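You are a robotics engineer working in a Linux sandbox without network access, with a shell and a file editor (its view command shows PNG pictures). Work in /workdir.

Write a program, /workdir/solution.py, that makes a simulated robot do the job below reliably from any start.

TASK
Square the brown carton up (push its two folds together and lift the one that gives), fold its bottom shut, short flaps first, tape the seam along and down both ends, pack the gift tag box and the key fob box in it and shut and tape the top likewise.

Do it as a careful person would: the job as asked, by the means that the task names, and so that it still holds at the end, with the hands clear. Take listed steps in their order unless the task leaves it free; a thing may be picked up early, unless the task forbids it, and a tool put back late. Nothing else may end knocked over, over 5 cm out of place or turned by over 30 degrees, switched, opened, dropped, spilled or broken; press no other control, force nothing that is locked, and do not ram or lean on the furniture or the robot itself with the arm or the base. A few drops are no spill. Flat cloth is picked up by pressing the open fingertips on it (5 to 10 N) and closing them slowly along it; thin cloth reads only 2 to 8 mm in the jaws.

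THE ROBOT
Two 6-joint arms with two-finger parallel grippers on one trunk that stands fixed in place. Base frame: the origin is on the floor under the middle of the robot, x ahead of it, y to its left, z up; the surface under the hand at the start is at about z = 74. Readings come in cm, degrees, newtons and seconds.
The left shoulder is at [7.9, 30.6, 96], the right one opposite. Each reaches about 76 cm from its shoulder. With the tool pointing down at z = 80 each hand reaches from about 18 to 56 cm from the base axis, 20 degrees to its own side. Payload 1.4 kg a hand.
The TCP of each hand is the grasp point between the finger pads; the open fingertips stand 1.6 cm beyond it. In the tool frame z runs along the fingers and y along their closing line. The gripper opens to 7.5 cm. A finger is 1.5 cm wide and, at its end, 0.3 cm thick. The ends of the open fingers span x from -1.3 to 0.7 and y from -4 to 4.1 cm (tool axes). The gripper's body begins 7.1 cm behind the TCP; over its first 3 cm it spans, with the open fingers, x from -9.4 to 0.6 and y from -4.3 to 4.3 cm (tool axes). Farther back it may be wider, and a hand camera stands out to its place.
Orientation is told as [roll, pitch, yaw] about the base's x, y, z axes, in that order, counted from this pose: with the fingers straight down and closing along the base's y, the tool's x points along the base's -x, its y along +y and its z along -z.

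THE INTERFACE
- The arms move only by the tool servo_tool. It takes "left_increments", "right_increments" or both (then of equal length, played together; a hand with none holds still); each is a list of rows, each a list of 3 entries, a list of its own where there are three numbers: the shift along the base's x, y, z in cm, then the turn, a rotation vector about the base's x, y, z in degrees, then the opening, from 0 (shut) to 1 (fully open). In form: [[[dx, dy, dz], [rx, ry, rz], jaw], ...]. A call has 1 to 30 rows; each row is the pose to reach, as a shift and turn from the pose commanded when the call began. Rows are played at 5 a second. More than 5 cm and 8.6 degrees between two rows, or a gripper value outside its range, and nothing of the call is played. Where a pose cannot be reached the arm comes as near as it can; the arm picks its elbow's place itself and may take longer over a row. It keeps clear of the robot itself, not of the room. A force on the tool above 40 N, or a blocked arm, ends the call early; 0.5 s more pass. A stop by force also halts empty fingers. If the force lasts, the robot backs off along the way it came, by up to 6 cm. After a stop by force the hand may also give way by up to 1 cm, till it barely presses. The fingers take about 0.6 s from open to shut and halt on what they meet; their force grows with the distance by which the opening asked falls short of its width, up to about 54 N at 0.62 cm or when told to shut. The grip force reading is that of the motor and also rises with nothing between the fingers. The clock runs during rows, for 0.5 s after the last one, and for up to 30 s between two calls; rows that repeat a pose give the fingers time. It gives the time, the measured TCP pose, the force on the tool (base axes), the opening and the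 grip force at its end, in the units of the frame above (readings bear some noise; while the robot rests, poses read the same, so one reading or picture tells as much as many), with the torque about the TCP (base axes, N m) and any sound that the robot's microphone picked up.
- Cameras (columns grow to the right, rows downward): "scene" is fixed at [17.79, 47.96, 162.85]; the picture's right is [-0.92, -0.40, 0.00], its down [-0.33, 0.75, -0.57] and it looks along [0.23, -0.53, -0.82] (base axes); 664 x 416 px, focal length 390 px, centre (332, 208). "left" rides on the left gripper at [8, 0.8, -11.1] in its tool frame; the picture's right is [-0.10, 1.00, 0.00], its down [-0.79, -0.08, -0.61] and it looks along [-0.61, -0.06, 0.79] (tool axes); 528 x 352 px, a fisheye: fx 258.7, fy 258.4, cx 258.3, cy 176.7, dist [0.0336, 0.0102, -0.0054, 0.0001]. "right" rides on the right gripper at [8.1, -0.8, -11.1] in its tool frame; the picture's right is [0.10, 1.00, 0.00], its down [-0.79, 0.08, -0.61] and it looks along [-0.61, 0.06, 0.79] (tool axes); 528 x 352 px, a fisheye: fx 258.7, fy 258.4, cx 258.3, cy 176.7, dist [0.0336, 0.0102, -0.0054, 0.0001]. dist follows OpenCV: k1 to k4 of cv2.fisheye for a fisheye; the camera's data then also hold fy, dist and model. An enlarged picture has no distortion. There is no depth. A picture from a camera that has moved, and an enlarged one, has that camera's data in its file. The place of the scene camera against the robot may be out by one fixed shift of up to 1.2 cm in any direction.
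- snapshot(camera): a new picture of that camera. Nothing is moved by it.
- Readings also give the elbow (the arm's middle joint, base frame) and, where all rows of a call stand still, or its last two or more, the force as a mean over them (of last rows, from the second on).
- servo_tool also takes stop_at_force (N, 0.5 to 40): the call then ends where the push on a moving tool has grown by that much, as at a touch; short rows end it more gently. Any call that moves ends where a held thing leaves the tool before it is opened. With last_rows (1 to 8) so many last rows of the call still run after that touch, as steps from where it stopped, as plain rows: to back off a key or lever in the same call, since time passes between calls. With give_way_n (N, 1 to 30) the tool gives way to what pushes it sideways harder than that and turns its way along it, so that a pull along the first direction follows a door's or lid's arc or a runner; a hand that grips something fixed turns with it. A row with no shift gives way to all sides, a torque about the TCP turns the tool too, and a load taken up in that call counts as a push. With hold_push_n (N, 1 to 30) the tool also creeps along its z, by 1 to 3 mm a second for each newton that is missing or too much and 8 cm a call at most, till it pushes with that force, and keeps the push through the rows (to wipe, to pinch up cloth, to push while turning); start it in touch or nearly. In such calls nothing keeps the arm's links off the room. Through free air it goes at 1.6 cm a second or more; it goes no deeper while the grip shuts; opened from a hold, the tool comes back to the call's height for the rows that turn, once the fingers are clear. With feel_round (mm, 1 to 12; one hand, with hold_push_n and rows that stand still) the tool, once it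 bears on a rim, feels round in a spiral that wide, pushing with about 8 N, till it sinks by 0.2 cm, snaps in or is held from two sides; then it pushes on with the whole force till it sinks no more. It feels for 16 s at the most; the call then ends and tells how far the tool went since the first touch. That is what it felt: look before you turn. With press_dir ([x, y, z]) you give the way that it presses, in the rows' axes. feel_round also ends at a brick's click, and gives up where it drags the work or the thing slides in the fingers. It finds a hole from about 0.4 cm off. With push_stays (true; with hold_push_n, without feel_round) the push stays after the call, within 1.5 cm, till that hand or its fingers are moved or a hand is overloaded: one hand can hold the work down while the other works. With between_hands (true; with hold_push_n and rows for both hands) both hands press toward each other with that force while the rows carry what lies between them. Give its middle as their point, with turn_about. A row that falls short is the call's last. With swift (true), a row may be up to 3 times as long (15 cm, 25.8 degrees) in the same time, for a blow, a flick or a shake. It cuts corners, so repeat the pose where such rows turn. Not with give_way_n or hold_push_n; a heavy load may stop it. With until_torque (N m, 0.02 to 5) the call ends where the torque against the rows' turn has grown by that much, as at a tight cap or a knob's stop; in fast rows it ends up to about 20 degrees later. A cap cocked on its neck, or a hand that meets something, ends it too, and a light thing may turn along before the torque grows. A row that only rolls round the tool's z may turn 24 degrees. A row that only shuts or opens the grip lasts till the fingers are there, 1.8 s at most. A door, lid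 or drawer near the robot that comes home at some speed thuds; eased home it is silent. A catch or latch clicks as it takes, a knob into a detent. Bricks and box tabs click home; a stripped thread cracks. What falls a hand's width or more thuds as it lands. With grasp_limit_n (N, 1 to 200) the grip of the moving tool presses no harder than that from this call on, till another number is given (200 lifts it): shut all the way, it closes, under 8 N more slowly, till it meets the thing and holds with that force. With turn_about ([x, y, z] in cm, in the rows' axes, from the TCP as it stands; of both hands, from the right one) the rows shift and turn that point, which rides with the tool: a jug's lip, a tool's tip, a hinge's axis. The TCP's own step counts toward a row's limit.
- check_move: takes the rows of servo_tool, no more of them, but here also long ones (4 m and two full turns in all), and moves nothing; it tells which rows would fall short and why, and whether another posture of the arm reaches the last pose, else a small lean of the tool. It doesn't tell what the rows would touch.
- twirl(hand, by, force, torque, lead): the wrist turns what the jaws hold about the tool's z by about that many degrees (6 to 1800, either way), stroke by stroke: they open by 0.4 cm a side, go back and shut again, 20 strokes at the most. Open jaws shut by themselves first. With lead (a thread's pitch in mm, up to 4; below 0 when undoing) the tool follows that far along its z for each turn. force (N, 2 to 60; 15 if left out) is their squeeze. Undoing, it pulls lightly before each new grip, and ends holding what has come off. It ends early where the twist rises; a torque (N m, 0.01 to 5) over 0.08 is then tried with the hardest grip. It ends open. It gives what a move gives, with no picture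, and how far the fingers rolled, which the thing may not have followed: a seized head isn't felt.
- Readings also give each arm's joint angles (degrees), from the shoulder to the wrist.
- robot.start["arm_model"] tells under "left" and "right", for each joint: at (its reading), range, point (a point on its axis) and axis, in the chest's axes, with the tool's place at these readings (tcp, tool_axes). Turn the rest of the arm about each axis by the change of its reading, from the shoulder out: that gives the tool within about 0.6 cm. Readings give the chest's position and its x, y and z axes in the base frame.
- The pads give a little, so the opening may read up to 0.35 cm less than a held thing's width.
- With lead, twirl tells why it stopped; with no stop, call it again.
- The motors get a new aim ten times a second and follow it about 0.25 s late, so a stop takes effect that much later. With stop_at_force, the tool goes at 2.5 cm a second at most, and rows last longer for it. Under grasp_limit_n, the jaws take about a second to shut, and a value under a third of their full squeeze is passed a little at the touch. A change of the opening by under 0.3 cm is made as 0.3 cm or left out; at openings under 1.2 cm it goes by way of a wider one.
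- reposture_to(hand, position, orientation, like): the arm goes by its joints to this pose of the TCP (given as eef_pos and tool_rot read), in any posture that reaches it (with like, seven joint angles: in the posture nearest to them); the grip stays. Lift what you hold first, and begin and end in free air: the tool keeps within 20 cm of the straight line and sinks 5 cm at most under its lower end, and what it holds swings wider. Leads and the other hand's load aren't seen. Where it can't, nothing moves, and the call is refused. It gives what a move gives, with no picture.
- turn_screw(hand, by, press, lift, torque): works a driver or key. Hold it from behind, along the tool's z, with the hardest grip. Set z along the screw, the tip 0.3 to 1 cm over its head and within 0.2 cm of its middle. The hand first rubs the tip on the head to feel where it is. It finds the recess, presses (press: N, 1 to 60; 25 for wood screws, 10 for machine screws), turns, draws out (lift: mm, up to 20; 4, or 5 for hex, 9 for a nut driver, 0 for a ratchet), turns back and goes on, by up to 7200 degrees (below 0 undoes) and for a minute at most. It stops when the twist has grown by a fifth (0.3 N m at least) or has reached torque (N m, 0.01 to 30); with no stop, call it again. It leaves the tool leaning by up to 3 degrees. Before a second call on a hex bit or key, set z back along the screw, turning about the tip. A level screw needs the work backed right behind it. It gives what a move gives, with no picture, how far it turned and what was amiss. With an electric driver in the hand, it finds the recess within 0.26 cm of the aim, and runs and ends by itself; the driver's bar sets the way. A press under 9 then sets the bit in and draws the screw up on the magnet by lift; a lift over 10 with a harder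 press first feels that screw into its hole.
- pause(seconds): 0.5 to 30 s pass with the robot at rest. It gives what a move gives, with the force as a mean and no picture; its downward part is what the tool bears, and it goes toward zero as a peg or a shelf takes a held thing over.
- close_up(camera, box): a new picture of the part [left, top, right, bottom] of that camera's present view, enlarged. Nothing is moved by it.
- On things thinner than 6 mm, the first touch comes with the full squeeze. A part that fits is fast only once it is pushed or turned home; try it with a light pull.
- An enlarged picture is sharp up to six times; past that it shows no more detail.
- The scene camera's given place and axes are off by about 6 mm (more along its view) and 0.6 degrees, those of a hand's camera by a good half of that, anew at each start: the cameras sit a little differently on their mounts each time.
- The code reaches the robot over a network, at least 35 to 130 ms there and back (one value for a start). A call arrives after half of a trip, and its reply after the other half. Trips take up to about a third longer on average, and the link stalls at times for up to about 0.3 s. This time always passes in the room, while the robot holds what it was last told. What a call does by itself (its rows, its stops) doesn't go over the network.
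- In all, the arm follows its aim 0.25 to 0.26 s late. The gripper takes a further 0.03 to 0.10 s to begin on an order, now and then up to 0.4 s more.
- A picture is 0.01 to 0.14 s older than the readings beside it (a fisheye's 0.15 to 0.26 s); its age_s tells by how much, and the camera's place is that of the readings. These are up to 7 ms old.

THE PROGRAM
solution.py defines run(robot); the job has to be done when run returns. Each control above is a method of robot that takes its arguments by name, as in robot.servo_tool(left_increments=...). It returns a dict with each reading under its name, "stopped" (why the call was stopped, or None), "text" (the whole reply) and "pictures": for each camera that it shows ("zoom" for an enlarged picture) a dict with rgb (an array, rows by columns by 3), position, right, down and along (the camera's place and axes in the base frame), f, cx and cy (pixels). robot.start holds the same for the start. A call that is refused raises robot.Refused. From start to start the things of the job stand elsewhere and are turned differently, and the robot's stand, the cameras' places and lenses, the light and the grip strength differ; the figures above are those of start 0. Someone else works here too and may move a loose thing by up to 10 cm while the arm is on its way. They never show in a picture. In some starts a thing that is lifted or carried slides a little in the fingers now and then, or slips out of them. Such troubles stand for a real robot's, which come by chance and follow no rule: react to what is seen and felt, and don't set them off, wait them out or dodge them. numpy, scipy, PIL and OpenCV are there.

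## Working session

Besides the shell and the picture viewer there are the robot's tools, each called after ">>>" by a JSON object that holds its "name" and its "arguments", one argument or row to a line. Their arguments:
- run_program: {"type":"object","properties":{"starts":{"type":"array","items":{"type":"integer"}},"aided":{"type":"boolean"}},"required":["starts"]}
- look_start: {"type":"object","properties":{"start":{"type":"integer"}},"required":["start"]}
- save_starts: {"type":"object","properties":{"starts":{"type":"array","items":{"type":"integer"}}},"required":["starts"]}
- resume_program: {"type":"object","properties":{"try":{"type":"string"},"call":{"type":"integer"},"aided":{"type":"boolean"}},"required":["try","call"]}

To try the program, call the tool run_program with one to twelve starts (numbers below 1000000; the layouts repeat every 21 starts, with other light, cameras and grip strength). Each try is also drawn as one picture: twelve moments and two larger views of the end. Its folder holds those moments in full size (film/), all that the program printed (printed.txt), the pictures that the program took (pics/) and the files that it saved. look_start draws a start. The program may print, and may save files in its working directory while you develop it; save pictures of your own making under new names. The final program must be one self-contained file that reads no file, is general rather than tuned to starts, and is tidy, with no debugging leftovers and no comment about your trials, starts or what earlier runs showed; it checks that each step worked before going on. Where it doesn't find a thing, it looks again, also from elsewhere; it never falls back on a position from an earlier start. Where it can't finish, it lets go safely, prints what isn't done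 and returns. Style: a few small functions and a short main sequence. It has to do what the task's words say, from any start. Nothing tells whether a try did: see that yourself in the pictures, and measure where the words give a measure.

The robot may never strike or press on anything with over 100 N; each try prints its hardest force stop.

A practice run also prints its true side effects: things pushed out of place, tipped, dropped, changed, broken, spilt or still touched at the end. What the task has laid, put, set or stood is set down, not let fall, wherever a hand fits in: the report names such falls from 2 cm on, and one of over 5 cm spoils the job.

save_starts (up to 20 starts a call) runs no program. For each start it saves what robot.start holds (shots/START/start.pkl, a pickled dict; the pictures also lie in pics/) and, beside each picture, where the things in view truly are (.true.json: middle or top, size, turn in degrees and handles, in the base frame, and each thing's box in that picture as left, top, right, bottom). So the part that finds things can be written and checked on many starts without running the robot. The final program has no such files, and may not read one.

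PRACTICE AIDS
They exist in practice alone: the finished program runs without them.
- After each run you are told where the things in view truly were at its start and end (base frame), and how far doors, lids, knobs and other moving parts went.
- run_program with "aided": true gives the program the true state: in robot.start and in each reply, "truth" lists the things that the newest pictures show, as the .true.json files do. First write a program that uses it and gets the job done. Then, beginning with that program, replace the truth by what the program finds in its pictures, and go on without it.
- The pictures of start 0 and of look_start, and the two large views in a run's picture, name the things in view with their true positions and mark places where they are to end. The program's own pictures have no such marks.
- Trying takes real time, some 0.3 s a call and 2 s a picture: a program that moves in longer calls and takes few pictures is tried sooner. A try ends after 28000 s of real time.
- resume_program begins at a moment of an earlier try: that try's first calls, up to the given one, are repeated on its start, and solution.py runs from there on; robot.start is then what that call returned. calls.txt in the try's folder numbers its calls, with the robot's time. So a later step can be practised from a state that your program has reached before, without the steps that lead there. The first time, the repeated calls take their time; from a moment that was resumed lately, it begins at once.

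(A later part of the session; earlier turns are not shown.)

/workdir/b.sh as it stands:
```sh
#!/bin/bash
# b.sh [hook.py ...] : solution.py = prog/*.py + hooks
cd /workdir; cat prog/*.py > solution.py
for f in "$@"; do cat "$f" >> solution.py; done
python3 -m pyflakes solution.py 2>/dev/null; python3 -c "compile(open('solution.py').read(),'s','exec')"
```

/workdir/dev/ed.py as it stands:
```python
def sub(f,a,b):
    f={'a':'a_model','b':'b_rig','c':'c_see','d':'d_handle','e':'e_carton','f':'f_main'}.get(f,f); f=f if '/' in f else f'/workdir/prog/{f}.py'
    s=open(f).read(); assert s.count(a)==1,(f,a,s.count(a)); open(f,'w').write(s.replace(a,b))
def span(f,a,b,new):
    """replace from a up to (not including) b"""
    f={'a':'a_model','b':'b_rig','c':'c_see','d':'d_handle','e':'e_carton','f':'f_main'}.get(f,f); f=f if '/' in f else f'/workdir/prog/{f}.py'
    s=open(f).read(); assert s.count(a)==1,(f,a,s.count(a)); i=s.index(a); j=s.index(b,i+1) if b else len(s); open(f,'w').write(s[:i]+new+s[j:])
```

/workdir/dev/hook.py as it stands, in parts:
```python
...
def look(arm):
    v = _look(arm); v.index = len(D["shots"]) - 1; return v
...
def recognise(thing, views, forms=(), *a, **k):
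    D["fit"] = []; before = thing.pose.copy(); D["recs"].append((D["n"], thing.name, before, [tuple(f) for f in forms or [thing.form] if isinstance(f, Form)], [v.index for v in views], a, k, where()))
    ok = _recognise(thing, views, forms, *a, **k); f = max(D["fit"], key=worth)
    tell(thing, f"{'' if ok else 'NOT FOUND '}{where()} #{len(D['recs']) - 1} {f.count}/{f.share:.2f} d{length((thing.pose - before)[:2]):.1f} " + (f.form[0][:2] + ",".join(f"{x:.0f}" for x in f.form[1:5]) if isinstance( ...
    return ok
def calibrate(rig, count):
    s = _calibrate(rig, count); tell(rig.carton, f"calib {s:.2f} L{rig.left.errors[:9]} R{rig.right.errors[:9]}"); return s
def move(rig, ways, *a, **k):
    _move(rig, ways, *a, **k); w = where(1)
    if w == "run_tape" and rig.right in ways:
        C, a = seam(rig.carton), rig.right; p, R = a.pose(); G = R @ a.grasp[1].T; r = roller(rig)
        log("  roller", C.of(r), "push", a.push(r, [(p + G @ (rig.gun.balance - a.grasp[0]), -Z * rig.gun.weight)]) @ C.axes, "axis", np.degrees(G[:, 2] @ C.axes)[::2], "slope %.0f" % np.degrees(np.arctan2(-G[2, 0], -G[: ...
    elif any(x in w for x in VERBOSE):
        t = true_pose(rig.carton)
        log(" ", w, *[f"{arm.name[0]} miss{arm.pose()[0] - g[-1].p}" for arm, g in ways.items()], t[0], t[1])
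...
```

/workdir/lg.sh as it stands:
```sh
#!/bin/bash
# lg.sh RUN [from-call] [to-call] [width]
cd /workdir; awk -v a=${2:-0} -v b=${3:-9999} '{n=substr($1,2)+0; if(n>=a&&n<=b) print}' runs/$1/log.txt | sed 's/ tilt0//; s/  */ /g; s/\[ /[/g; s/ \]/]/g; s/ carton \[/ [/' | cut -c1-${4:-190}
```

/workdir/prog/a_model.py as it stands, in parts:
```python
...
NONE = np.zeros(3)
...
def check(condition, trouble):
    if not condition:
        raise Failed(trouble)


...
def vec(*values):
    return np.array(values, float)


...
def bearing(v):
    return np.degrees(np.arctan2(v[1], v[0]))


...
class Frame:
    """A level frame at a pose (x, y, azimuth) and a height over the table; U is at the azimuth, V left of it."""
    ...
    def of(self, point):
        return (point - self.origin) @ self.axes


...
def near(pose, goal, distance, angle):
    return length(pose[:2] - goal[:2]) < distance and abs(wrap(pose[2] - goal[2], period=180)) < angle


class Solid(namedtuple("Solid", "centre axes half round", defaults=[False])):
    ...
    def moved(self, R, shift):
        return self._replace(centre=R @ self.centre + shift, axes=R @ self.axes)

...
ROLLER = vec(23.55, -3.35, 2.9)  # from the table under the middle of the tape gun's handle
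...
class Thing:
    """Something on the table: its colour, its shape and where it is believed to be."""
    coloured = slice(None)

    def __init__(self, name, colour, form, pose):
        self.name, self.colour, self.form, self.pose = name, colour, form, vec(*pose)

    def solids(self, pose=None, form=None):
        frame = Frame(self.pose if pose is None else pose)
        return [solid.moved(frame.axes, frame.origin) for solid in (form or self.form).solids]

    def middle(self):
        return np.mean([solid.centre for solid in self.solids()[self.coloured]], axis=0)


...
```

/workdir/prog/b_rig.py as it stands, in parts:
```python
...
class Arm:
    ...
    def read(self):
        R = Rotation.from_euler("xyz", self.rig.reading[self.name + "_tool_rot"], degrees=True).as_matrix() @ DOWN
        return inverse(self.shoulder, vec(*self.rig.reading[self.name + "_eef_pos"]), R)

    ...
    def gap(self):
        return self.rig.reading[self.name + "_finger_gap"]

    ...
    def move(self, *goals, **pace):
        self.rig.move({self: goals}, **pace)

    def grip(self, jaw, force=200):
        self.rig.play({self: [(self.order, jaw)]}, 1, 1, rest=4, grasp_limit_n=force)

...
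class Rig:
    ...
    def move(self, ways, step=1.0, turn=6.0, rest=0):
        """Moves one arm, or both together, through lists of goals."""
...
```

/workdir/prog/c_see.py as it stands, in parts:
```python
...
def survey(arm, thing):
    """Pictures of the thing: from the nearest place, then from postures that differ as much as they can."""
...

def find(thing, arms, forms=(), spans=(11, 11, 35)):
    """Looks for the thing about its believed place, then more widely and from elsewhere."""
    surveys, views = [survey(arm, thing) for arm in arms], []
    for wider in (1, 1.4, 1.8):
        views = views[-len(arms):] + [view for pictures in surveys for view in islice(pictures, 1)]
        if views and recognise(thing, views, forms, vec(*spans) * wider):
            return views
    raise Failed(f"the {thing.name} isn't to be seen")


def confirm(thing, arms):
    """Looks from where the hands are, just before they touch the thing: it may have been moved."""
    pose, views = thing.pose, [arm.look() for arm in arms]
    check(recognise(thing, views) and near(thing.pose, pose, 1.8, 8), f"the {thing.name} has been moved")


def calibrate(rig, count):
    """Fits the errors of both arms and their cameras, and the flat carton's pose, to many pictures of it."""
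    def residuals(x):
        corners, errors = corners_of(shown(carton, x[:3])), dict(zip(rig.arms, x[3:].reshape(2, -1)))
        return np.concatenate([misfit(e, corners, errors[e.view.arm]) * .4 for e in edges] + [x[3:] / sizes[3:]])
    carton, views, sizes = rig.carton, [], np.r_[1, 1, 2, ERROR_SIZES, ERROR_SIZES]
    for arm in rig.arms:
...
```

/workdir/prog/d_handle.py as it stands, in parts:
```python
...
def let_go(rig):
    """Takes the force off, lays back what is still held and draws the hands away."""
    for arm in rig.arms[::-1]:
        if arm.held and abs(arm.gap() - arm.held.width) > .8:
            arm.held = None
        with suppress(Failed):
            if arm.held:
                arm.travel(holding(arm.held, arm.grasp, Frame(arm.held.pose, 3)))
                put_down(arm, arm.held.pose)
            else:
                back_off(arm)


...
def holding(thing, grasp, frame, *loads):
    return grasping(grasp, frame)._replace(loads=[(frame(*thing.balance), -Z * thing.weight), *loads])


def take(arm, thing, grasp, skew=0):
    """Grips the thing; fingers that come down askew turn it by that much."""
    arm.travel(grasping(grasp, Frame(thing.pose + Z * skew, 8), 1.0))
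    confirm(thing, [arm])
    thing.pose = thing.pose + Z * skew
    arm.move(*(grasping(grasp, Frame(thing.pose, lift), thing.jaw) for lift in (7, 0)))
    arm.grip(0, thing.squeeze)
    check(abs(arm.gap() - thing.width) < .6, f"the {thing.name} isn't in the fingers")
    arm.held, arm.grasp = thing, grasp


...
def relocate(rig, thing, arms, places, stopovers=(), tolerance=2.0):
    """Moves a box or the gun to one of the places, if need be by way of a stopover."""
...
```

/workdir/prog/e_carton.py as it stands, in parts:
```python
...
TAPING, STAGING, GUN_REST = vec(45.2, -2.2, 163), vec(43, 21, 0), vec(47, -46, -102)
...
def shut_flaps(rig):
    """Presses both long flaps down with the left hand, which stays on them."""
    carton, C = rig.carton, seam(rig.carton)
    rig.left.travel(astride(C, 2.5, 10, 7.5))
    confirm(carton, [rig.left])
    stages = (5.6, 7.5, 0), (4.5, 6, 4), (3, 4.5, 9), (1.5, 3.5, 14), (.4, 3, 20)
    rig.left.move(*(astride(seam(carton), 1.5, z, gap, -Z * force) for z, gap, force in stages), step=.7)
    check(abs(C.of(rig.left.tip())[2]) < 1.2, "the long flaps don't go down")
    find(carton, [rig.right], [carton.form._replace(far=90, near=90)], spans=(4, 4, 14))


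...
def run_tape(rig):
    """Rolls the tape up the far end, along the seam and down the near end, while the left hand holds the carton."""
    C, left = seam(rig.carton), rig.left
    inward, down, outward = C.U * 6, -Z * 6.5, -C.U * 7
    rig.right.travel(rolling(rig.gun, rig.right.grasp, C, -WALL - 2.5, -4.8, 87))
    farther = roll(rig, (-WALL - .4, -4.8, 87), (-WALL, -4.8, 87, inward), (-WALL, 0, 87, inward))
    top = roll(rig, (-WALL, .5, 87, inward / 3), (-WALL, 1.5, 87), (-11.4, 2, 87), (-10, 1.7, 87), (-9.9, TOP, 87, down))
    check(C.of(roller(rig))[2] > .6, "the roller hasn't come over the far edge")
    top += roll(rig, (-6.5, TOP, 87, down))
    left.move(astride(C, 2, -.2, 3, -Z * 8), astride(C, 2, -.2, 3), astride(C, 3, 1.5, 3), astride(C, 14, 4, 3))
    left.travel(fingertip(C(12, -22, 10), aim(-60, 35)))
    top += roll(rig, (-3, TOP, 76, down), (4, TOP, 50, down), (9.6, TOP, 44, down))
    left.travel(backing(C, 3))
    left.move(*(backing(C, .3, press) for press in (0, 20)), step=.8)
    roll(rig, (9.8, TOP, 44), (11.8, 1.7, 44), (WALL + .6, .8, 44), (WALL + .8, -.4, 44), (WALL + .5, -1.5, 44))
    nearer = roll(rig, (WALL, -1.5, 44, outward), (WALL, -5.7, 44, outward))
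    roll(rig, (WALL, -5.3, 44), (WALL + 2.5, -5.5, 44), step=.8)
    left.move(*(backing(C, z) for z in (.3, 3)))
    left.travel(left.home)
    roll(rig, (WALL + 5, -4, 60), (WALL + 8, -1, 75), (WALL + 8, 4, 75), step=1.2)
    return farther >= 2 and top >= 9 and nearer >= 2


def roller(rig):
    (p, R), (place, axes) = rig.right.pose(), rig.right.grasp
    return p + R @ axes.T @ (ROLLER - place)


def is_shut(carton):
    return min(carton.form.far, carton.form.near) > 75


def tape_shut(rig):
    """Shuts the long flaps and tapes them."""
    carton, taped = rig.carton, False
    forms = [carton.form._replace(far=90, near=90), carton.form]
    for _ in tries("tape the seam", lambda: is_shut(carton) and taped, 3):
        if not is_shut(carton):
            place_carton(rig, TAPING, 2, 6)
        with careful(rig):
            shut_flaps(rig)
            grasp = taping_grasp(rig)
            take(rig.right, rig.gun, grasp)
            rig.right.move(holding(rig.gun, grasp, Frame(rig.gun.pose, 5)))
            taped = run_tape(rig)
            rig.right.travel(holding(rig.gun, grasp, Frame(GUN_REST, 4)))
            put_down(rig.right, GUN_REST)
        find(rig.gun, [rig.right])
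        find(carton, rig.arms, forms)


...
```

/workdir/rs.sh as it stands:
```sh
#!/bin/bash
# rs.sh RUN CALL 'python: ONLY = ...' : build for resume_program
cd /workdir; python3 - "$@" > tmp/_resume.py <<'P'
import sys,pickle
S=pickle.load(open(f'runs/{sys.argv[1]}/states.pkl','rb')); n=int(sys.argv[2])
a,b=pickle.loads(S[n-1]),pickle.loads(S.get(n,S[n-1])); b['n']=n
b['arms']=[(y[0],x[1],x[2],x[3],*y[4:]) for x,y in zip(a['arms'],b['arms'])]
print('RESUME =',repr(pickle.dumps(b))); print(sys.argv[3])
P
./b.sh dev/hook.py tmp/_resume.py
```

```bash
cd /workdir && cat > tmp/e1.py <<'E'
exec(open('dev/ed.py').read())
span('c','def find(thing','def calibrate(','''def find(thing, arms, forms=(), spans=(11, 11, 35)):
    """Looks for the thing about its believed place; if it isn't there, looks again, more widely and from elsewhere."""
    surveys, views, found = [survey(arm, thing) for arm in arms], [], False
    for wider in (1, 1.4, 1.8):
        pose, views = thing.pose, views[-len(arms):] + [view for pictures in surveys for view in islice(pictures, 1)]
        if views and recognise(thing, views, forms, vec(*spans) * wider):
            found = True
            if near(thing.pose, pose, 5, 30):
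                break
    check(found, f"the {thing.name} isn't to be seen")


def confirm(thing, arms):
    """Looks from where the hands are, just before they touch the thing: it may have been moved.
    This close view is overruled where better ones have since found the thing in the same place."""
    pose, form, doubted = thing.pose, thing.form, thing.doubted
    if not (recognise(thing, [arm.look() for arm in arms]) and near(thing.pose, pose, 1.8, 8)):
        thing.pose, thing.form, thing.doubted = pose, form, pose
        check(near(doubted, pose, 1.5, 5), f"the {thing.name} may have been moved")


''')
sub('a','''    coloured = slice(None)

''','''    coloured, doubted = slice(None), NONE

''')
sub('d','''        if arm.held and abs(arm.gap() - arm.held.width) > .8:
            arm.held = None
''','''        if arm.held and abs(arm.gap() - arm.held.width) > .8:
            frame = held_frame(arm)
            arm.held.pose, arm.held = vec(*frame.origin[:2], bearing(frame.axes[:, 0])), None
''')
sub('d','''def take(arm, thing''','''def held_frame(arm):
    (p, R), (place, axes), frame = arm.pose(), arm.grasp, Frame(NONE)
    frame.axes = R @ axes.T
    frame.origin = p - frame.axes @ place
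    return frame


def take(arm, thing''')
span('e','def roller(rig)','def is_shut','')
sub('e','C.of(roller(rig))[2]','C.of(held_frame(rig.right)(*ROLLER))[2]')
sub('dev/hook.py','r = roller(rig)','r = held_frame(a)(*ROLLER)')
sub('e','stages = (5.6, 7.5, 0), (4.5, 6, 4), (3, 4.5, 9), (1.5, 3.5, 14), (.4, 3, 20)','stages = (5, 7.5, 0), (3, 7.5, 5), (2, 6.5, 10), (1, 5, 15), (.4, 3, 20)')
sub('e','is_shut(carton) and taped, 3):','is_shut(carton) and taped):')
sub('e','''        find(rig.gun, [rig.right])
        find(carton, rig.arms, forms)''','''        find(rig.gun, [rig.right])
        find(carton, rig.arms, forms)
        relocate(rig, rig.gun, [rig.right], [GUN_REST], tolerance=4)''')
E
python3 tmp/e1.py; ./lg.sh 103_start27 255 260 >/dev/null; ./rs.sh 103_start27 266 'ONLY=[("t",lambda rig:(relocate(rig, rig.gun, [rig.right], [GUN_REST], tolerance=4),tape_shut(rig)))]; tidy_up=lambda rig:0'
```

```text
(no output)
```

>>> {"name": "resume_program", "arguments": {
  "try": "103_start27",
  "call": 266,
  "aided": true
}}

```text
start 27: the program ran to its end; ended at 502 s after 15 calls; force stops 0; side effects: none; picture: runs/105_start27/film.png
truly, at the start (base frame, cm): brown carton middle [51.2, -11.2, 74.2], turned -90.0 degrees; gift tag box middle [60.7, 9.0, 77.7], turned -160.0 degrees; brown carton inside top [46.7, -11.2, 81.8], turned -90.0 degrees; key fob box middle [51.6, 20.3, 77.0], turned -180.0 degrees; brown carton right bottom flap middle [42.7, -29.7, 74.4], turned to -0.0 degrees (shut 90.0, open 0.0); brown carton back bottom flap middle [42.3, -26.2, 75.1], turned to 0.0 degrees (shut 90.0, open 0.0); blue tape gun middle [52.2, -50.2, 76.9], turned 0.0 degrees; brown carton right wall middle [51.2, -29.7, 74.4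], turned to 2.0 degrees (shut 90.0, open 0.0); brown carton back wall middle [51.2, -26.2, 75.1], turned to 178.0 degrees (shut 90.0, open 0.0)
truly, at the end (base frame, cm): brown carton middle [40.1, -8.2, 86.6], turned -16.0 degrees; gift tag box middle [61.0, 12.7, 77.7], turned -102.0 degrees; brown carton inside top [42.3, -0.9, 91.1], turned -16.0 degrees; key fob box middle [60.7, 21.7, 77.0], turned -101.0 degrees; brown carton left bottom flap middle [35.4, 1.0, 91.0], turned to 95.2 degrees (shut 90.0, open 0.0); brown carton back bottom flap middle [44.2, 3.4, 94.0], turned to 53.2 degrees (shut 90.0, open 0.0); brown carton left wall middle [31.8, 2.2, 86.6], turned to 87.5 degrees (shut 90.0, open 0.0); brown carton front top flap middle [40.2, -8.1, 77.8], turned to 1.4 degrees (shut 90.0, open 0.0); brown carton front bottom flap middle [41.0, -5.3, 94.0], turned to 53.2 degrees (shut 90.0, open 0.0); brown carton back wall middle [45.0, 6.3, 86.6], turned to 92.5 degrees (shut 90.0, open 0.0); blue tape gun middle [74.3, -21.1, 76.7], turned -128.0 degrees; brown carton right bottom flap middle [49.7, -2.9, 91.0], turned to 95.6 degrees (shut 90.0, open 0.0); brown carton right wall middle [53.3, -4.1, 86.6], turned to 87.5 degrees (shut 90.0, open 0.0); brown carton left top flap middle [31.9, 2.2, 78.2], turned to 1.2 degrees (shut 90.0, open 0.0); brown carton right top flap middle [53.2, -4.1, 78.2], turned to 1.3 degrees (shut 90.0, open 0.0)
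truly, parts that move: brown carton right bottom flap turns from 90 (shut) to 0 (open) degrees: -0 at the start, -0 to 95.7 on the way, 95.6 at the end; brown carton back bottom flap turns from 90 (shut) to 0 (open) degrees: 0 at the start, 0 to 90.5 on the way, 53.2 at the end; brown carton right wall turns from 90 (shut) to 0 (open) degrees: 2 at the start, 2 to 87.5 on the way, 87.5 at the end; brown carton back wall turns from 90 (shut) to 0 (open) degrees: 178 at the start, 92.5 to 178 on the way, 92.5 at the end; brown carton front bottom flap turns from 90 (shut) to 0 (open) degrees: 90.4 at the start, 53.2 to 90.4 on the way, 53.2 at the end; brown carton left bottom flap turns from 90 (shut) to 0 (open) degrees: 95.5 at the start, 95.2 to 95.5 on the way, 95.2 at the end; brown carton left wall turns from 90 (shut) to 0 (open) degrees: 87.4 at the start, 87.4 to 87.5 on the way, 87.5 at the end; brown carton left top flap turns from 90 (shut) to 0 (open) degrees: 1.2 at the start, 1.2 to 1.2 on the way, 1.2 at the end
[269] Trouble: right hand out of reach, approached as far as the arm can: row 11 (row 11: the arm can't take that pose from this posture; short by 0.8 cm and 4.0 degrees)
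[279] Trouble: the tape gun isn't to be seen
[281] Not done: t
```

```bash
cd /workdir && cat > tmp/x8.py <<'E'
def _t(rig):
    a = rig.right
    a.move(holding(rig.gun, a.grasp, Frame((36, -38, -95), 7))); a.grip(.8); a.grip(0); let_go(rig)
    find(rig.gun, [rig.right]); find(rig.carton, rig.arms, [rig.carton.form, rig.carton.form._replace(far=45, near=45)])
    relocate(rig, rig.gun, [rig.right], [GUN_REST], tolerance=4); tape_shut(rig)
ONLY = [("t", _t)]; tidy_up = lambda rig: 0
E
./rs.sh 103_start27 254 "$(cat tmp/x8.py)"
```

```text
(no output)
```

>>> {"name": "resume_program", "arguments": {
  "try": "103_start27",
  "call": 254,
  "aided": true
}}

```text
start 27: the program ran to its end; ended at 628 s after 71 calls; force stops 0; side effects: none; picture: runs/106_start27/film.png
truly, at the start (base frame, cm): brown carton middle [51.2, -11.2, 74.2], turned -90.0 degrees; gift tag box middle [60.7, 9.0, 77.7], turned -160.0 degrees; brown carton inside top [46.7, -11.2, 81.8], turned -90.0 degrees; key fob box middle [51.6, 20.3, 77.0], turned -180.0 degrees; brown carton right bottom flap middle [42.7, -29.7, 74.4], turned to -0.0 degrees (shut 90.0, open 0.0); brown carton back bottom flap middle [42.3, -26.2, 75.1], turned to 0.0 degrees (shut 90.0, open 0.0); blue tape gun middle [52.2, -50.2, 76.9], turned 0.0 degrees; brown carton right wall middle [51.2, -29.7, 74.4], turned to 2.0 degrees (shut 90.0, open 0.0); brown carton back wall middle [51.2, -26.2, 75.1], turned to 178.0 degrees (shut 90.0, open 0.0)
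truly, at the end (base frame, cm): brown carton middle [41.5, -8.3, 86.6], turned -19.0 degrees; gift tag box middle [61.0, 12.7, 77.7], turned -102.0 degrees; brown carton inside top [44.0, -1.0, 91.1], turned -19.0 degrees; key fob box middle [60.7, 21.7, 77.0], turned -101.0 degrees; brown carton front bottom flap middle [42.8, -4.7, 91.7], turned to 90.3 degrees (shut 90.0, open 0.0); brown carton right bottom flap middle [51.4, -3.4, 90.9], turned to 95.7 degrees (shut 90.0, open 0.0); brown carton left bottom flap middle [37.3, 1.1, 91.0], turned to 95.4 degrees (shut 90.0, open 0.0); brown carton back bottom flap middle [45.9, 2.4, 91.7], turned to 90.4 degrees (shut 90.0, open 0.0); brown carton right wall middle [54.9, -4.8, 86.6], turned to 87.4 degrees (shut 90.0, open 0.0); brown carton left wall middle [33.8, 2.5, 86.6], turned to 87.4 degrees (shut 90.0, open 0.0); brown carton front top flap middle [41.5, -8.3, 77.8], turned to 0.3 degrees (shut 90.0, open 0.0); brown carton back wall middle [47.1, 6.0, 86.6], turned to 92.6 degrees (shut 90.0, open 0.0); brown carton right top flap middle [54.9, -4.8, 78.2], turned to -0.0 degrees (shut 90.0, open 0.0); brown carton left top flap middle [33.8, 2.5, 78.2], turned to 1.1 degrees (shut 90.0, open 0.0); brown carton back top flap middle [47.1, 5.9, 77.8], turned to 2.1 degrees (shut 90.0, open 0.0)
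truly, parts that move: brown carton right bottom flap turns from 90 (shut) to 0 (open) degrees: -0 at the start, -0 to 95.7 on the way, 95.7 at the end; brown carton back bottom flap turns from 90 (shut) to 0 (open) degrees: 0 at the start, 0 to 90.5 on the way, 90.4 at the end; brown carton right wall turns from 90 (shut) to 0 (open) degrees: 2 at the start, 2 to 87.4 on the way, 87.4 at the end; brown carton back wall turns from 90 (shut) to 0 (open) degrees: 178 at the start, 92.6 to 178 on the way, 92.6 at the end; brown carton front bottom flap turns from 90 (shut) to 0 (open) degrees: 90.4 at the start, 53.3 to 90.4 on the way, 90.3 at the end; brown carton left bottom flap turns from 90 (shut) to 0 (open) degrees: 95.5 at the start, 95.4 to 95.5 on the way, 95.4 at the end; brown carton left wall turns from 90 (shut) to 0 (open) degrees: 87.4 at the start, 87.4 to 87.4 on the way, 87.4 at the end; brown carton left top flap turns from 90 (shut) to 0 (open) degrees: 1.2 at the start, 1.1 to 1.2 on the way, 1.1 at the end
[325] Done.
```

```bash
cd /workdir && ./lg.sh 106_start27 0 999 175; ./b.sh dev/hook.py
```

```text
[254 0s] ===== t
[262 466s] find #0 91/0.91 d2.6 gun [34.3 -38. -97.4] err [-0.1 -0.7 0.6] 
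[268 473s] find #1 254/0.77 d0.7 st88,61,54,99 [44.4 -1.6 161.1] err [0.1 -0.2 0.1] z86.6 th87 FB53 RB96 BB53 LB95
[273 485s] confirm<take #2 79/0.99 d0.5 gun [34.4 -37.5 -97.5] err [0. -0.2 0.5] 
[281 500s] relocate #3 78/0.99 d0.1 gun [47. -46.1 -101.5] err [0. -0.4 0.5] 
[284 503s] confirm<shut_flaps #4 90/0.84 d0.2 st87,54,55,100 [44.3 -1.5 160.7] err [-0. -0.1 -0.4] z86.6 th87 FB53 RB96 BB53 LB95
[285 510s] shut_flaps l miss[-0.7 0.1 -0.3] [44.4 -1. -19.1] z86.6 th87 FB90 RB96 BB90 LB95
[289 519s] find<shut_flaps #5 88/0.93 d0.2 st87,90,92,100 [44.4 -1.3 160.2] err [0. -0.3 -0.8] z86.6 th87 FB90 RB96 BB90 LB95
[292 526s] confirm<take #6 89/0.87 d0.4 gun [46.9 -46.4 -101.5] err [-0.1 -0.7 0.5] 
[297 546s] run_tape<tape_shut heard: rip, rip
[297 546s] roller [-11.6 0.3 -0.5] push [5.6 -0.7 0.5] axis [-0. 0.8] slope 89 slack 23 [44.4 -1. -19.1] z86.6 th
[298 552s] run_tape<tape_shut heard: rip
[298 552s] roller [-9.8 0.2 1.2] push [0.1 -0.3 -6.1] axis [0.2 0.4] slope 87 slack 27 [44.4 -1. -19.1] z86.6 th
[299 554s] run_tape<tape_shut heard: rip
[299 554s] roller [-7.5 0. 1.2] push [0.6 0.1 -5.9] axis [0.9 0.1] slope 86 slack 34 [44.4 -1. -19.1] z86.6 th
[300 560s] run_tape l miss[0.1 -0.1 -0.] [44.4 -1. -19.1] z86.6 th87 FB90 RB96 BB90 LB95
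[302 568s] run_tape<tape_shut heard: rip, rip, rip, rip
[303 575s] run_tape<tape_shut heard: rip, rip, rip
[304 576s] run_tape<tape_shut heard: rip
[304 576s] roller [9.5 0.4 1.1] push [-0.3 -0.5 -6.6] axis [0.6 0.6] slope 44 slack 37 [44.3 -1.1 -19.] z86.6 th
[306 583s] run_tape l miss[-0.3 0.1 -0.3] [44.3 -1.1 -19.] z86.6 th87 FB90 RB96 BB90 LB95
[307 589s] roller [13.1 -0.3 -1.1] push [-1.3 -1.5 -1.6] axis [0.1 -0.7] slope 44 slack 34 [44.3 -1.1 -19.] z86.6 th
[308 594s] run_tape<tape_shut heard: rip, rip
[308 594s] roller [12. -0.5 -4.5] push [-8.2 -1.5 -2.2] axis [1.1 -2.] slope 43 slack 27 [44.3 -1.2 -19.] z86.6 th
[309 596s] roller [15.1 -0. -5.6] push [-0.4 -0.2 -0.3] axis [-0.1 -0.2] slope 44 slack 27 [44.3 -1.1 -19.] z86.6 th
[310 600s] run_tape l miss[0. 0. -0.] [44.3 -1.2 -19.] z86.6 th87 FB90 RB96 BB90 LB95
[312 606s] run_tape<tape_shut heard: snap
[312 606s] roller [20.6 -0.3 4.] push [0.2 1.6 1.1] axis [-0.2 -0.6] slope 75 slack 36 [44.3 -1.1 -19.] z86.6 th
[319 621s] find<tape_shut #7 84/0.91 d0.3 gun [46.8 -46.3 -101.2] err [-0.1 -0.8 0.8] 
[325 628s] find<tape_shut #8 280/0.79 d0.3 st87,89,87,99 [44.5 -1.6 160.9] err [0.1 -0.5 -0.1] z86.6 th87 FB90 RB96 BB90 LB95
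[325 628s] Done.
```

>>> {"name": "run_program", "arguments": {
  "starts": [62,24],
  "aided": true
}}

```text
start 62: the program ran to its end; ended at 967 s after 501 calls; force stops 0; side effects: carton front top is still touched; order tags is still touched; picture: runs/107_start62/film.png
truly, at the start (base frame, cm): brown carton middle [47.4, -5.2, 74.2], turned -65.0 degrees; gift tag box middle [63.5, 12.3, 77.7], turned -172.0 degrees; brown carton inside top [43.4, -7.1, 81.8], turned -65.0 degrees; key fob box middle [55.4, 24.8, 77.0], turned 1.0 degrees; brown carton left bottom flap middle [38.3, -5.6, 74.8], turned to 0.0 degrees (shut 90.0, open 0.0); brown carton front bottom flap middle [39.4, -8.9, 74.2], turned to 0.0 degrees (shut 90.0, open 0.0); brown carton left wall middle [46.0, -2.0, 74.8], turned to 2.0 degrees (shut 90.0, open 0.0); brown carton back bottom flap middle [45.6, -22.6, 75.1], turned to 0.0 degrees (shut 90.0, open 0.0); brown carton back wall middle [53.7, -18.9, 75.1], turned to 178.0 degrees (shut 90.0, open 0.0); brown carton left top flap middle [53.7, 1.5, 74.8], turned to 0.0 degrees (shut 90.0, open 0.0); brown carton front top flap middle [55.5, -1.6, 74.2], turned to 0.0 degrees (shut 90.0, open 0.0); brown carton back top flap middle [61.7, -15.2, 75.1], turned to 0.0 degrees (shut 90.0, open 0.0)
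truly, at the end (base frame, cm): brown carton middle [35.8, -1.4, 79.2], turned 92.0 degrees; gift tag box middle [43.8, -5.4, 78.9], turned -89.0 degrees; key fob box middle [60.0, 21.4, 77.0], turned -105.0 degrees; brown carton left bottom flap middle [43.5, -8.2, 74.6], turned to 89.9 degrees (shut 90.0, open 0.0); brown carton left wall middle [43.9, -12.0, 79.2], turned to 87.4 degrees (shut 90.0, open 0.0); brown carton front bottom flap middle [39.6, -1.3, 74.2], turned to 90.2 degrees (shut 90.0, open 0.0); brown carton front top flap middle [35.8, -1.4, 88.1], turned to 0.7 degrees (shut 90.0, open 0.0); brown carton left top flap middle [43.9, -11.9, 87.7], turned to 1.0 degrees (shut 90.0, open 0.0); brown carton back wall middle [51.1, -0.2, 79.2], turned to 92.6 degrees (shut 90.0, open 0.0); brown carton back top flap middle [51.0, -0.2, 88.1], turned to 1.5 degrees (shut 90.0, open 0.0); brown carton right wall middle [43.0, 10.4, 79.2], turned to 87.4 degrees (shut 90.0, open 0.0); brown carton right top flap middle [43.0, 10.4, 87.7], turned to -0.0 degrees (shut 90.0, open 0.0)
truly, parts that move: brown carton left bottom flap turns from 90 (shut) to 0 (open) degrees: 0 at the start, 0 to 167.3 on the way, 89.9 at the end; brown carton front bottom flap turns from 90 (shut) to 0 (open) degrees: 0 at the start, -1.3 to 90.5 on the way, 90.2 at the end; brown carton left wall turns from 90 (shut) to 0 (open) degrees: 2 at the start, 2 to 135 on the way, 87.4 at the end; brown carton back bottom flap turns from 90 (shut) to 0 (open) degrees: 0 at the start, -1.4 to 90.5 on the way, 90.2 at the end; brown carton back wall turns from 90 (shut) to 0 (open) degrees: 178 at the start, 45 to 178 on the way, 92.6 at the end; brown carton left top flap turns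 from 90 (shut) to 0 (open) degrees: 0 at the start, 0 to 3.1 on the way, 1 at the end; brown carton front top flap turns from 90 (shut) to 0 (open) degrees: 0 at the start, -1.7 to 2 on the way, 0.7 at the end; brown carton back top flap turns from 90 (shut) to 0 (open) degrees: 0 at the start, -1 to 4.8 on the way, 1.5 at the end
[84] Trouble: the key fob box may have been moved
[204] Trouble: the fold doesn't give
[327] Trouble: left hand out of reach, approached as far as the arm can: row 9 (row 9: the arm would meet the other arm; short by 1.1 cm and 2.0 degrees)
[360] Trouble: left hand out of reach, approached as far as the arm can: row 9 (row 9: the arm would meet the other arm; short by 0.8 cm and 1.0 degrees)
[501] Trouble: the gift tag box doesn't go in

start 24: the program ran to its end; ended at 1053 s after 537 calls; force stops 0; side effects: none; picture: runs/107_start24/film.png
truly, at the start (base frame, cm): brown carton middle [48.5, -6.5, 74.2], turned -76.0 degrees; gift tag box middle [51.5, 14.9, 77.7], turned 88.0 degrees; brown carton inside top [44.2, -7.5, 81.8], turned -76.0 degrees; key fob box middle [45.7, 25.8, 77.0], turned -95.0 degrees; brown carton front bottom flap middle [39.9, -8.6, 74.2], turned to 0.0 degrees (shut 90.0, open 0.0); brown carton left bottom flap middle [39.4, -5.1, 74.8], turned to 0.0 degrees (shut 90.0, open 0.0); brown carton back bottom flap middle [43.4, -23.2, 75.1], turned to 0.0 degrees (shut 90.0, open 0.0); brown carton left wall middle [47.7, -3.1, 74.8], turned to 2.0 degrees (shut 90.0, open 0.0); brown carton back wall middle [52.0, -21.1, 75.1], turned to 178.0 degrees (shut 90.0, open 0.0); brown carton left top flap middle [55.9, -1.1, 74.8], turned to 0.0 degrees (shut 90.0, open 0.0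); brown carton front top flap middle [57.1, -4.4, 74.2], turned to 0.0 degrees (shut 90.0, open 0.0); brown carton back top flap middle [60.7, -19.0, 75.1], turned to 0.0 degrees (shut 90.0, open 0.0); blue tape gun middle [54.3, -45.0, 76.9], turned 16.0 degrees
truly, at the end (base frame, cm): brown carton middle [42.1, -9.8, 79.2], turned 159.0 degrees; brown carton front top flap middle [43.5, -6.3, 84.3], turned to 90.3 degrees (shut 90.0, open 0.0); brown carton right top flap middle [37.9, 0.0, 83.6], turned to 95.4 degrees (shut 90.0, open 0.0); brown carton right wall middle [34.3, 1.3, 79.2], turned to 89.2 degrees (shut 90.0, open 0.0); brown carton back top flap middle [46.0, 1.1, 84.3], turned to 90.3 degrees (shut 90.0, open 0.0); brown carton left top flap middle [51.6, -5.2, 83.9], turned to 90.0 degrees (shut 90.0, open 0.0); brown carton back wall middle [47.4, 4.6, 79.2], turned to 90.8 degrees (shut 90.0, open 0.0)
truly, parts that move: brown carton front bottom flap turns from 90 (shut) to 0 (open) degrees: 0 at the start, -1 to 90.4 on the way, 90 at the end; brown carton left bottom flap turns from 90 (shut) to 0 (open) degrees: 0 at the start, 0 to 166.8 on the way, 89.7 at the end; brown carton back bottom flap turns from 90 (shut) to 0 (open) degrees: 0 at the start, -2.5 to 90.5 on the way, 90 at the end; brown carton left wall turns from 90 (shut) to 0 (open) degrees: 2 at the start, 2 to 135 on the way, 89.2 at the end; brown carton back wall turns from 90 (shut) to 0 (open) degrees: 178 at the start, 45 to 178 on the way, 90.8 at the end; brown carton left top flap turns from 90 (shut) to 0 (open) degrees: 0 at the start, 0 to 98.7 on the way, 90 at the end; brown carton front top flap turns from 90 (shut) to 0 (open) degrees: 0 at the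 start, -2 to 90.3 on the way, 90.3 at the end; brown carton back top flap turns from 90 (shut) to 0 (open) degrees: 0 at the start, -1.7 to 90.3 on the way, 90.3 at the end
[537] Done.
```

```bash
cd /workdir; ./lg.sh 107_start62 43 520 165 | grep -v "roller\|heard: rip" | cut -c1-165
```

```text
[43 57s] find<find_things #2 111/0.75 d0.9 tag [63.3 13. 97.7] err [-0.2 0.7 -0.3] z77.7
[46 60s] find<find_things #3 78/0.97 d1.7 fob [55. 25.4 86.4] err [-0.4 0.6 -4.6] z77.0
[46 60s] ===== making room
[53 77s] confirm<take #4 80/1.00 d0.0 fob [55. 25.4 89.5] err [-0.4 0.6 -1.5] z77.0
[61 93s] relocate<set_boxes_aside #5 73/0.99 d0.6 fob [43.4 21.5 5.6] err [0.2 0.9 -1.4] z77.0
[68 104s] confirm<take #6 53/0.87 d1.0 tag [64.3 12.9 97.7] err [0.8 0.6 -0.3] z77.7
[77 124s] relocate<set_boxes_aside #7 57/0.98 d0.2 tag [61.1 12.7 164.7] err [0.4 0.9 -0.3] z77.7
[84 134s] confirm<take #8 25/0.47 d3.5 fob [39.9 21.3 -0.8] err [-3.3 0.7 -7.8] z77.0
[84 134s] Trouble: the key fob box may have been moved
[89 140s] find<relocate #9 73/1.00 d0.1 fob [43.4 21.3 6.3] err [0.2 0.7 -0.7] z77.0
[94 148s] NOT FOUND confirm<take #10 15/0.32 d0.0 fob [43.4 21.3 6.3] err [0.2 0.7 -0.7] z77.0
[102 164s] relocate<set_boxes_aside #11 54/0.96 d0.5 fob [60.5 22. -12.2] err [0.4 1. -0.2] z77.0
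[106 172s] confirm<slide #12 159/0.98 d0.5 [50.4 -12.2 -66.1] err [0.3 0.4 -0.6] z74.7 th2 
[108 181s] slide r miss[-0.1 -0.2 -0.4] [40.6 -8.7 -65.1] z74.7 th2 
[114 187s] find<lay_out #13 247/0.88 d1.5 [40.7 -8.3 -65.8] err [0.1 0.4 -0.7] z74.7 th2 
[156 251s] calib 0.81 L[-0. 0.5 -0.7 -3.2 -0.1 -2.9 -0.1 0.2 -0.2] R[-0.4 0.3 -0.4 2.7 -0.1 -1.9 0.1 -0.2 0.1] [40.5 -8.4 -65.3] err [-0.1 0.3 -0.2] z74.7 th2 
[159 259s] find<make_room #14 74/1.00 d0.2 gun [46.2 -50.4 0.5] err [-0.2 -0.3 0.5] 
[164 267s] confirm<take #15 87/1.00 d0.3 gun [46.1 -50.7 0.3] err [-0.3 -0.6 0.3] 
[172 284s] relocate<make_room #16 81/0.96 d0.3 gun [46.8 -46.1 -101.2] err [-0.3 -0.1 0.8] 
[172 284s] ===== squaring the carton up
[178 294s] confirm<slide #17 227/0.76 d0.0 [40.5 -8.4 -65.4] err [-0.1 0.3 -0.3] z74.7 th2 
[180 302s] slide l miss[0. 0.1 -0.3] r miss[-0.1 -0.2 -0.2] [40.5 -7.9 -91.1] z74.7 th2 
[186 310s] find<lay_out #18 185/0.78 d0.9 [40.3 -7.6 -91.4] err [-0.1 0.3 -0.3] z74.7 th2 
[192 318s] confirm<meet_folds #19 181/0.75 d0.3 [40.4 -7.3 -91.2] err [-0. 0.7 -0.1] z74.6 th2 
[201 333s] push_folds l miss[-0. -0.3 0.2] r miss[-0.3 0.4 -0.1] [40.3 -7.4 -91.3] z75.2 tilt2 th2 
[202 334s] push_folds l miss[-0.1 -0.4 0.2] r miss[-0.3 0.6 -0.1] [40.4 -7.4 -91.2] z75.2 tilt2 th2 
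[203 338s] push_folds l miss[0. -0. 0.1] r miss[-0. -1. -0.5] [40.5 -7. -91.2] z78.1 tilt11 th2 
[204 342s] push_folds l miss[0. 0. 0.] r miss[-0.2 0. 0.2] [40.5 -7.4 -91.2] z74.7 th2 
[204 342s] Trouble: the fold doesn't give
[212 352s] find<square_up #20 216/0.82 d1.1 [40.3 -8.4 -91.7] err [0. 0.5 -0.] z74.7 th2 
[218 362s] confirm<meet_folds #21 182/0.74 d0.2 [40.3 -8.1 -91.8] err [0. 0.7 -0.2] z74.6 th2 
[226 376s] push_folds l miss[-0.1 -0.3 0.2] r miss[-0.3 0.4 -0.2] [40.2 -8.3 -91.9] z75.1 tilt1 th2 
[227 377s] push_folds l miss[-0.1 -0.4 0.2] r miss[-0.4 0.6 0.1] [40.2 -8.3 -91.9] z75.3 th7 
[228 381s] push_folds l miss[0. -0.1 0.1] r miss[-0.1 -0.9 -0.5] [40.3 -7.9 -91.8] z78.0 tilt7 th11 
[230 392s] push_folds l miss[0.1 0.5 0.1] r miss[0.1 -1. 1.6] [40.5 3.5 -92.7] z80.6 tilt3 th135 LT3
[232 404s] push_folds l miss[0.1 0.4 0.1] r miss[-0.3 -0.2 0.8] [40. -4.6 -92.6] z81.2 th65 
[233 406s] push_folds l miss[-0.1 -0.1 -0.3] r miss[-0. 0. -0.] [40. -4.7 -92.5] z81.1 th64 
[239 413s] find<square_up #22 245/0.76 d2.0 ly64,0,0,0 [40. -4.6 -92.8] err [-0. 0.1 -0.3] z81.1 th64 
[239 413s] ===== folding the bottom shut
[245 427s] confirm<tumble #23 182/0.57 d1.2 ly63,0,0,0 [40.7 -3.6 -93.5] err [0.7 1. -1.] z81.1 th64 
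[246 431s] tumble l miss[-0.4 -0.3 0.6] r miss[0.2 -0.2 0.8] [40.2 -5. -91.8] z81.9 th89 
[247 437s] tumble l miss[-0.1 -0.3 0.1] r miss[0. -0.2 -0.2] [41.6 -1.4 -89.5] z87.5 tilt5 th89 
[248 439s] tumble l miss[0. -0.1 0.1] r miss[-0.1 0.2 -0.1] [41.7 -1.3 -89.4] z86.6 th89 
[249 441s] tumble l miss[-0.1 -0.1 -0.2] r miss[-0.1 0.2 -0.2] [41.7 -1.3 -89.4] z86.6 th89 
[255 448s] find<turn_to #24 219/0.71 d0.8 st88,-3,-2,-8 [41.7 -1.2 90.7] err [-0. 0.2 0.1] z86.6 th89 
[261 455s] confirm<fold_short_flaps #25 225/0.63 d0.4 st89,-2,-3,-7 [42. -1.3 90.2] err [0.3 0. -0.4] z86.6 th89 
[262 463s] fold_short_flaps l miss[-0.2 0.1 0.5] r miss[-0.4 -0. 0.3] [41.9 -1.3 -89.4] z86.6 th89 RB168 LB167
[264 467s] fold_short_flaps l miss[-0.1 0.1 -0.6] r miss[-0.2 -0.2 -0.5] [41.9 -1.3 -89.6] z86.6 th89 RB107 LB105
[265 470s] fold_short_flaps l miss[0.1 -0. -0.2] [41.9 -1.3 -89.6] z86.6 th89 RB107 LB95
[268 473s] find<fold_flaps #26 115/0.95 d0.6 st90,-2,-0,98 [41.7 -0.7 90.9] err [-0.1 0.6 0.6] z86.6 th89 RB107 LB95
[271 476s] confirm<take_flap #27 102/0.89 d0.2 st89,-0,-1,98 [41.9 -0.9 91.4] err [0. 0.5 1.1] z86.6 th89 RB107 LB95
[274 482s] crease l miss[-0. 0. 0.3] [41.7 -1.3 -88.5] z86.8 tilt1 th88 RB110 BB30 LB95
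[277 492s] drag_by_flap l miss[-0.2 0.2 0.4] [51.2 -19.4 -82.8] z86.7 tilt1 th87 RB96 BB29 LB95
[278 496s] crease l miss[-0. -0.2 0.4] [51.6 -19.8 -83.5] z86.9 tilt2 th87 RB96 BB82 LB95
[280 504s] crease l miss[0.2 0.1 0.1] [51.8 -19.7 -82.2] z86.7 th87 RB96 BB44 LB95
[288 513s] find<fold_flaps #28 265/0.87 d0.4 st88,42,-1,98 [51.8 -19.8 98.5] err [-0. -0.1 0.7] z86.6 th87 RB96 BB44 LB95
[292 518s] confirm<take_flap #29 116/0.78 d0.4 st90,39,-1,97 [52.1 -19.6 99.2] err [0.3 0.1 1.4] z86.6 th87 RB96 BB44 LB95
[295 523s] drag_by_flap l miss[0.3 -0.1 0.3] [51.5 -19.4 -82.4] z86.7 th87 RB96 BB44 LB95
[296 525s] crease l miss[1. -0.2 1.7] [52.5 -19.2 -81.5] z87.6 tilt5 th91 FB19 RB96 BB44 LB95
[297 528s] crease l miss[0.3 -0.2 0.9] [51.5 -19.4 -81.9] z87.3 tilt4 th88 FB78 RB96 BB44 LB95
[299 536s] crease l miss[0. 0. 0.1] [51.2 -19.2 -82.7] z86.6 th87 FB43 RB96 BB44 LB95
[300 541s] drag_by_flap l miss[-0. -0. 0.1] [44.6 -2.5 -17.7] z86.7 th87 FB43 RB96 BB44 LB95
[308 549s] find<fold_flaps #30 272/0.84 d0.7 st89,57,44,97 [44.9 -1.5 161.] err [0. 0.4 0.1] z86.6 th87 FB43 RB96 BB46 LB95
[308 549s] ===== taping the bottom
[311 552s] confirm<shut_flaps #31 130/0.86 d0.2 st88,47,44,96 [45.1 -1.6 160.7] err [0.3 0.4 -0.1] z86.6 th87 FB43 RB96 BB46 LB95
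[312 559s] shut_flaps l miss[-0.5 0.1 -0.3] [44.9 -1.7 -19.2] z86.6 th87 FB90 RB96 BB90 LB95
[315 561s] find<shut_flaps #32 133/0.92 d0.2 st88,90,90,96 [45. -1.4 160.6] err [0.2 0.4 -0.2] z86.6 th87 FB90 RB96 BB90 LB95
[318 566s] confirm<take #33 94/0.88 d0.5 gun [47.1 -46.6 -101.2] err [-0. -0.6 0.8] 
[327 595s] run_tape<tape_shut left hand out of reach, approached as far as the arm can: row 9 (row 9: the arm would meet the other arm; short by 1.1 cm and 2.0 degre
[327 595s] Trouble: left hand out of reach, approached as far as the arm can: row 9 (row 9: the arm would meet the other arm; short by 1.1 cm and 2.0 degrees)
[328 600s] travel<let_go heard: snap
[335 610s] find<tape_shut #34 88/0.93 d0.1 gun [47. -46.7 -100.] err [-0.1 -0.6 1.] 
[341 617s] find<tape_shut #35 286/0.71 d0.8 st89,89,90,97 [44.8 -0.6 159.7] err [0.4 0. -0.5] z86.6 th87 FB90 RB96 BB90 LB95
[344 620s] confirm<shut_flaps #36 115/0.92 d0.3 st88,89,89,97 [44.8 -0.2 160.1] err [0.4 0.4 -0.] z86.6 th87 FB90 RB96 BB90 LB95
[345 627s] shut_flaps l miss[-1.9 0.7 -0.5] [44.6 0. -20.] z86.6 th87 FB90 RB96 BB90 BT4 LB95
[348 629s] find<shut_flaps #37 110/0.71 d0.4 st87,89,90,98 [45.1 0. 160.9] err [0.4 -0. 0.9] z86.6 th87 FB90 RB96 BB90 BT3 LB95
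[351 634s] confirm<take #38 98/0.88 d0.2 gun [47.2 -46.6 -99.8] err [0.1 -0.5 1.2] 
[360 668s] run_tape<tape_shut left hand out of reach, approached as far as the arm can: row 9 (row 9: the arm would meet the other arm; short by 0.8 cm and 1.0 degre
[360 668s] Trouble: left hand out of reach, approached as far as the arm can: row 9 (row 9: the arm would meet the other arm; short by 0.8 cm and 1.0 degrees)
[361 674s] travel<let_go heard: snap
[368 684s] find<tape_shut #39 88/0.92 d0.1 gun [47.1 -46.6 -98.7] err [-0.1 -0.5 0.3] 
[374 692s] find<tape_shut #40 274/0.68 d0.7 st88,90,90,97 [45.3 0.6 158.8] err [0.4 0.1 0.] z86.6 th87 FB90 RB96 BB90 LB95
[377 696s] confirm<shut_flaps #41 104/0.90 d0.3 st88,90,89,97 [45.3 1. 159.] err [0.4 0.4 0.2] z86.6 th87 FB90 RB96 BB90 LB95
[378 702s] shut_flaps l miss[-0.6 0.3 -1.] [45.3 1.2 -21.3] z86.6 th87 FB90 RB96 BB90 BT5 LB95
[381 704s] find<shut_flaps #42 116/0.71 d0.4 st87,89,90,98 [45.6 1. 159.4] err [0.4 -0.2 0.7] z86.6 th87 FB90 RB96 BB90 BT5 LB95
[384 709s] confirm<take #43 99/0.88 d0.2 gun [47.3 -46.6 -98.5] err [0.1 -0.5 0.5] 
[393 746s] run_tape l miss[0.6 0.6 -2.7] [44.8 1.5 -22.8] z86.6 th87 FB90 RB96 BB90 LB95
[399 769s] run_tape l miss[-0. 1. -0.9] [44.8 1.4 -22.7] z86.6 th87 FB90 RB96 BB90 LB95
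[403 786s] run_tape l miss[0.4 0.5 -2.1] [45.4 0.4 -18.4] z86.6 th87 FB90 RB96 BB90 LB95
[405 792s] run_tape<tape_shut heard: snap
[412 807s] find<tape_shut #44 88/0.93 d0.0 gun [47. -46. -101.6] err [-0.1 -0.5 0.4] 
[418 814s] find<tape_shut #45 279/0.74 d0.7 st88,87,89,97 [45.7 0.3 161.5] err [0.2 -0.1 -0.1] z86.6 th87 FB90 RB96 BB90 LB95
[418 814s] ===== packing the boxes
[424 822s] confirm<centre #46 204/0.65 d0.7 st90,87,89,97 [46.1 0.9 161.8] err [0.6 0.4 0.2] z86.6 th87 FB90 BB90 LB95
[425 830s] centre l miss[0.4 0.6 -2.8] r miss[0. 0.1 0.2] [45.3 -1.7 -1.7] z86.6 th87 FB90 BB90 LB95
[431 836s] find<turn_to #47 274/0.72 d0.5 st89,86,85,96 [45.3 -1.5 180.] err [-0. 0.1 1.7] z86.6 th87 FB90 RB96 BB90 LB95
[437 844s] confirm<tumble #48 238/0.74 d0.3 st91,86,85,96 [45.3 -1.8 181.8] err [-0. -0.2 3.5] z86.6 th87 FB90 BB90 LB95
[438 847s] tumble l miss[0.1 0.3 -1.8] r miss[0. 0.4 0.6] [45.5 -1.4 0.1] z86.6 th87 FB90 BB90 LB95
[439 853s] tumble l miss[0.6 0.5 -1.4] r miss[-0.4 0.4 0.4] [44.1 -2.2 1.3] z86.6 tilt16 th87 FB90 BB90 LB95
[440 856s] tumble l miss[0.3 0.6 -2.6] r miss[-0.1 0.2 -0.1] [43.3 -1.9 -0.7] z85.3 tilt3 th87 FB90 BB90 LB95
[441 857s] tumble l miss[0.3 0.6 -2.6] r miss[-0.1 0. -0.1] [43.3 -1.9 -0.7] z85.3 tilt3 th87 FB90 BB90 LB95
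[447 865s] find<turn_to #49 268/0.75 d0.7 on89,89,89,97 [43.3 -2. 179.5] err [0. -0.1 0.2] z85.3 tilt3 th87 FB90 RB95 BB90 LB95
[453 873s] confirm<tumble #50 158/0.61 d0.0 on90,89,89,97 [43.3 -2. 179.4] err [0. -0.1 0.] z85.4 tilt3 th87 FB90 BB90 LB95
[454 877s] tumble l miss[0.1 0.3 -1.8] r miss[0.1 0.4 0.6] [43.5 -1.9 0.2] z85.4 tilt3 th87 FB90 BB90 LB95
[455 883s] tumble l miss[0.4 0.5 -1.8] r miss[-0.5 0.4 -0.] [43.9 -2. 179.7] z79.7 tilt4 th87 FB90 BB90 LB95
[456 886s] tumble l miss[0.2 0.6 -2.7] r miss[-0.1 0.2 -0.1] [44.1 -1.8 179.7] z79.2 th87 FB90 BB90 LB95
[457 887s] tumble l miss[0.4 0.6 -2.6] r miss[-0. 0.1 -0.1] [44.1 -1.8 179.7] z79.2 th87 FB90 BB90 LB95
[463 894s] find<turn_to #51 278/0.81 d0.7 st93,-1,-1,-0 [43.9 -1.7 180.1] err [-0.2 0.2 0.4] z79.2 th87 FB90 BB90 LB95
[466 898s] find<pack #52 31/0.66 d0.6 tag [60.8 12.2 164.9] err [0.1 0.4 -0.1] z77.7
[471 907s] confirm<take #53 82/1.00 d0.1 tag [60.7 12.3 164.7] err [0. 0.5 -0.3] z77.7
[479 923s] relocate<pack #54 38/0.47 d0.8 tag [43.4 21.7 180.3] err [-0. 0.3 0.3] z77.7
[483 928s] confirm<take_flap #55 98/0.99 d0.3 st93,2,1,4 [43.8 -1.4 179.] err [-0.3 0.5 -0.7] z79.2 th87 FB90 RB95 BB90 LB95
[486 937s] drag_by_flap l miss[0.6 0.5 -1.8] [43.4 -0.8 92.1] z79.5 tilt2 th87 FB90 RB94 BB90 LB94
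[494 946s] find<place_carton #56 277/0.81 d1.1 st93,-0,-1,-3 [43.4 -0.4 92.7] err [0. 0.4 0.5] z79.2 th87 FB90 BB90 LB94
[497 950s] confirm<take #57 91/1.00 d0.1 tag [43.3 21.7 0.2] err [-0.1 0.3 0.2] z77.7
[500 960s] lower_in l miss[0.5 0.7 -2.2] [43.4 -0.8 92.1] z79.2 th87 FB90 BB90 LB94
[501 967s] lower_in l miss[0.3 0.9 -2.4] [43.4 -0.8 92.1] z79.2 th87 FB90 BB90 LB90
[501 967s] Trouble: the gift tag box doesn't go in
```

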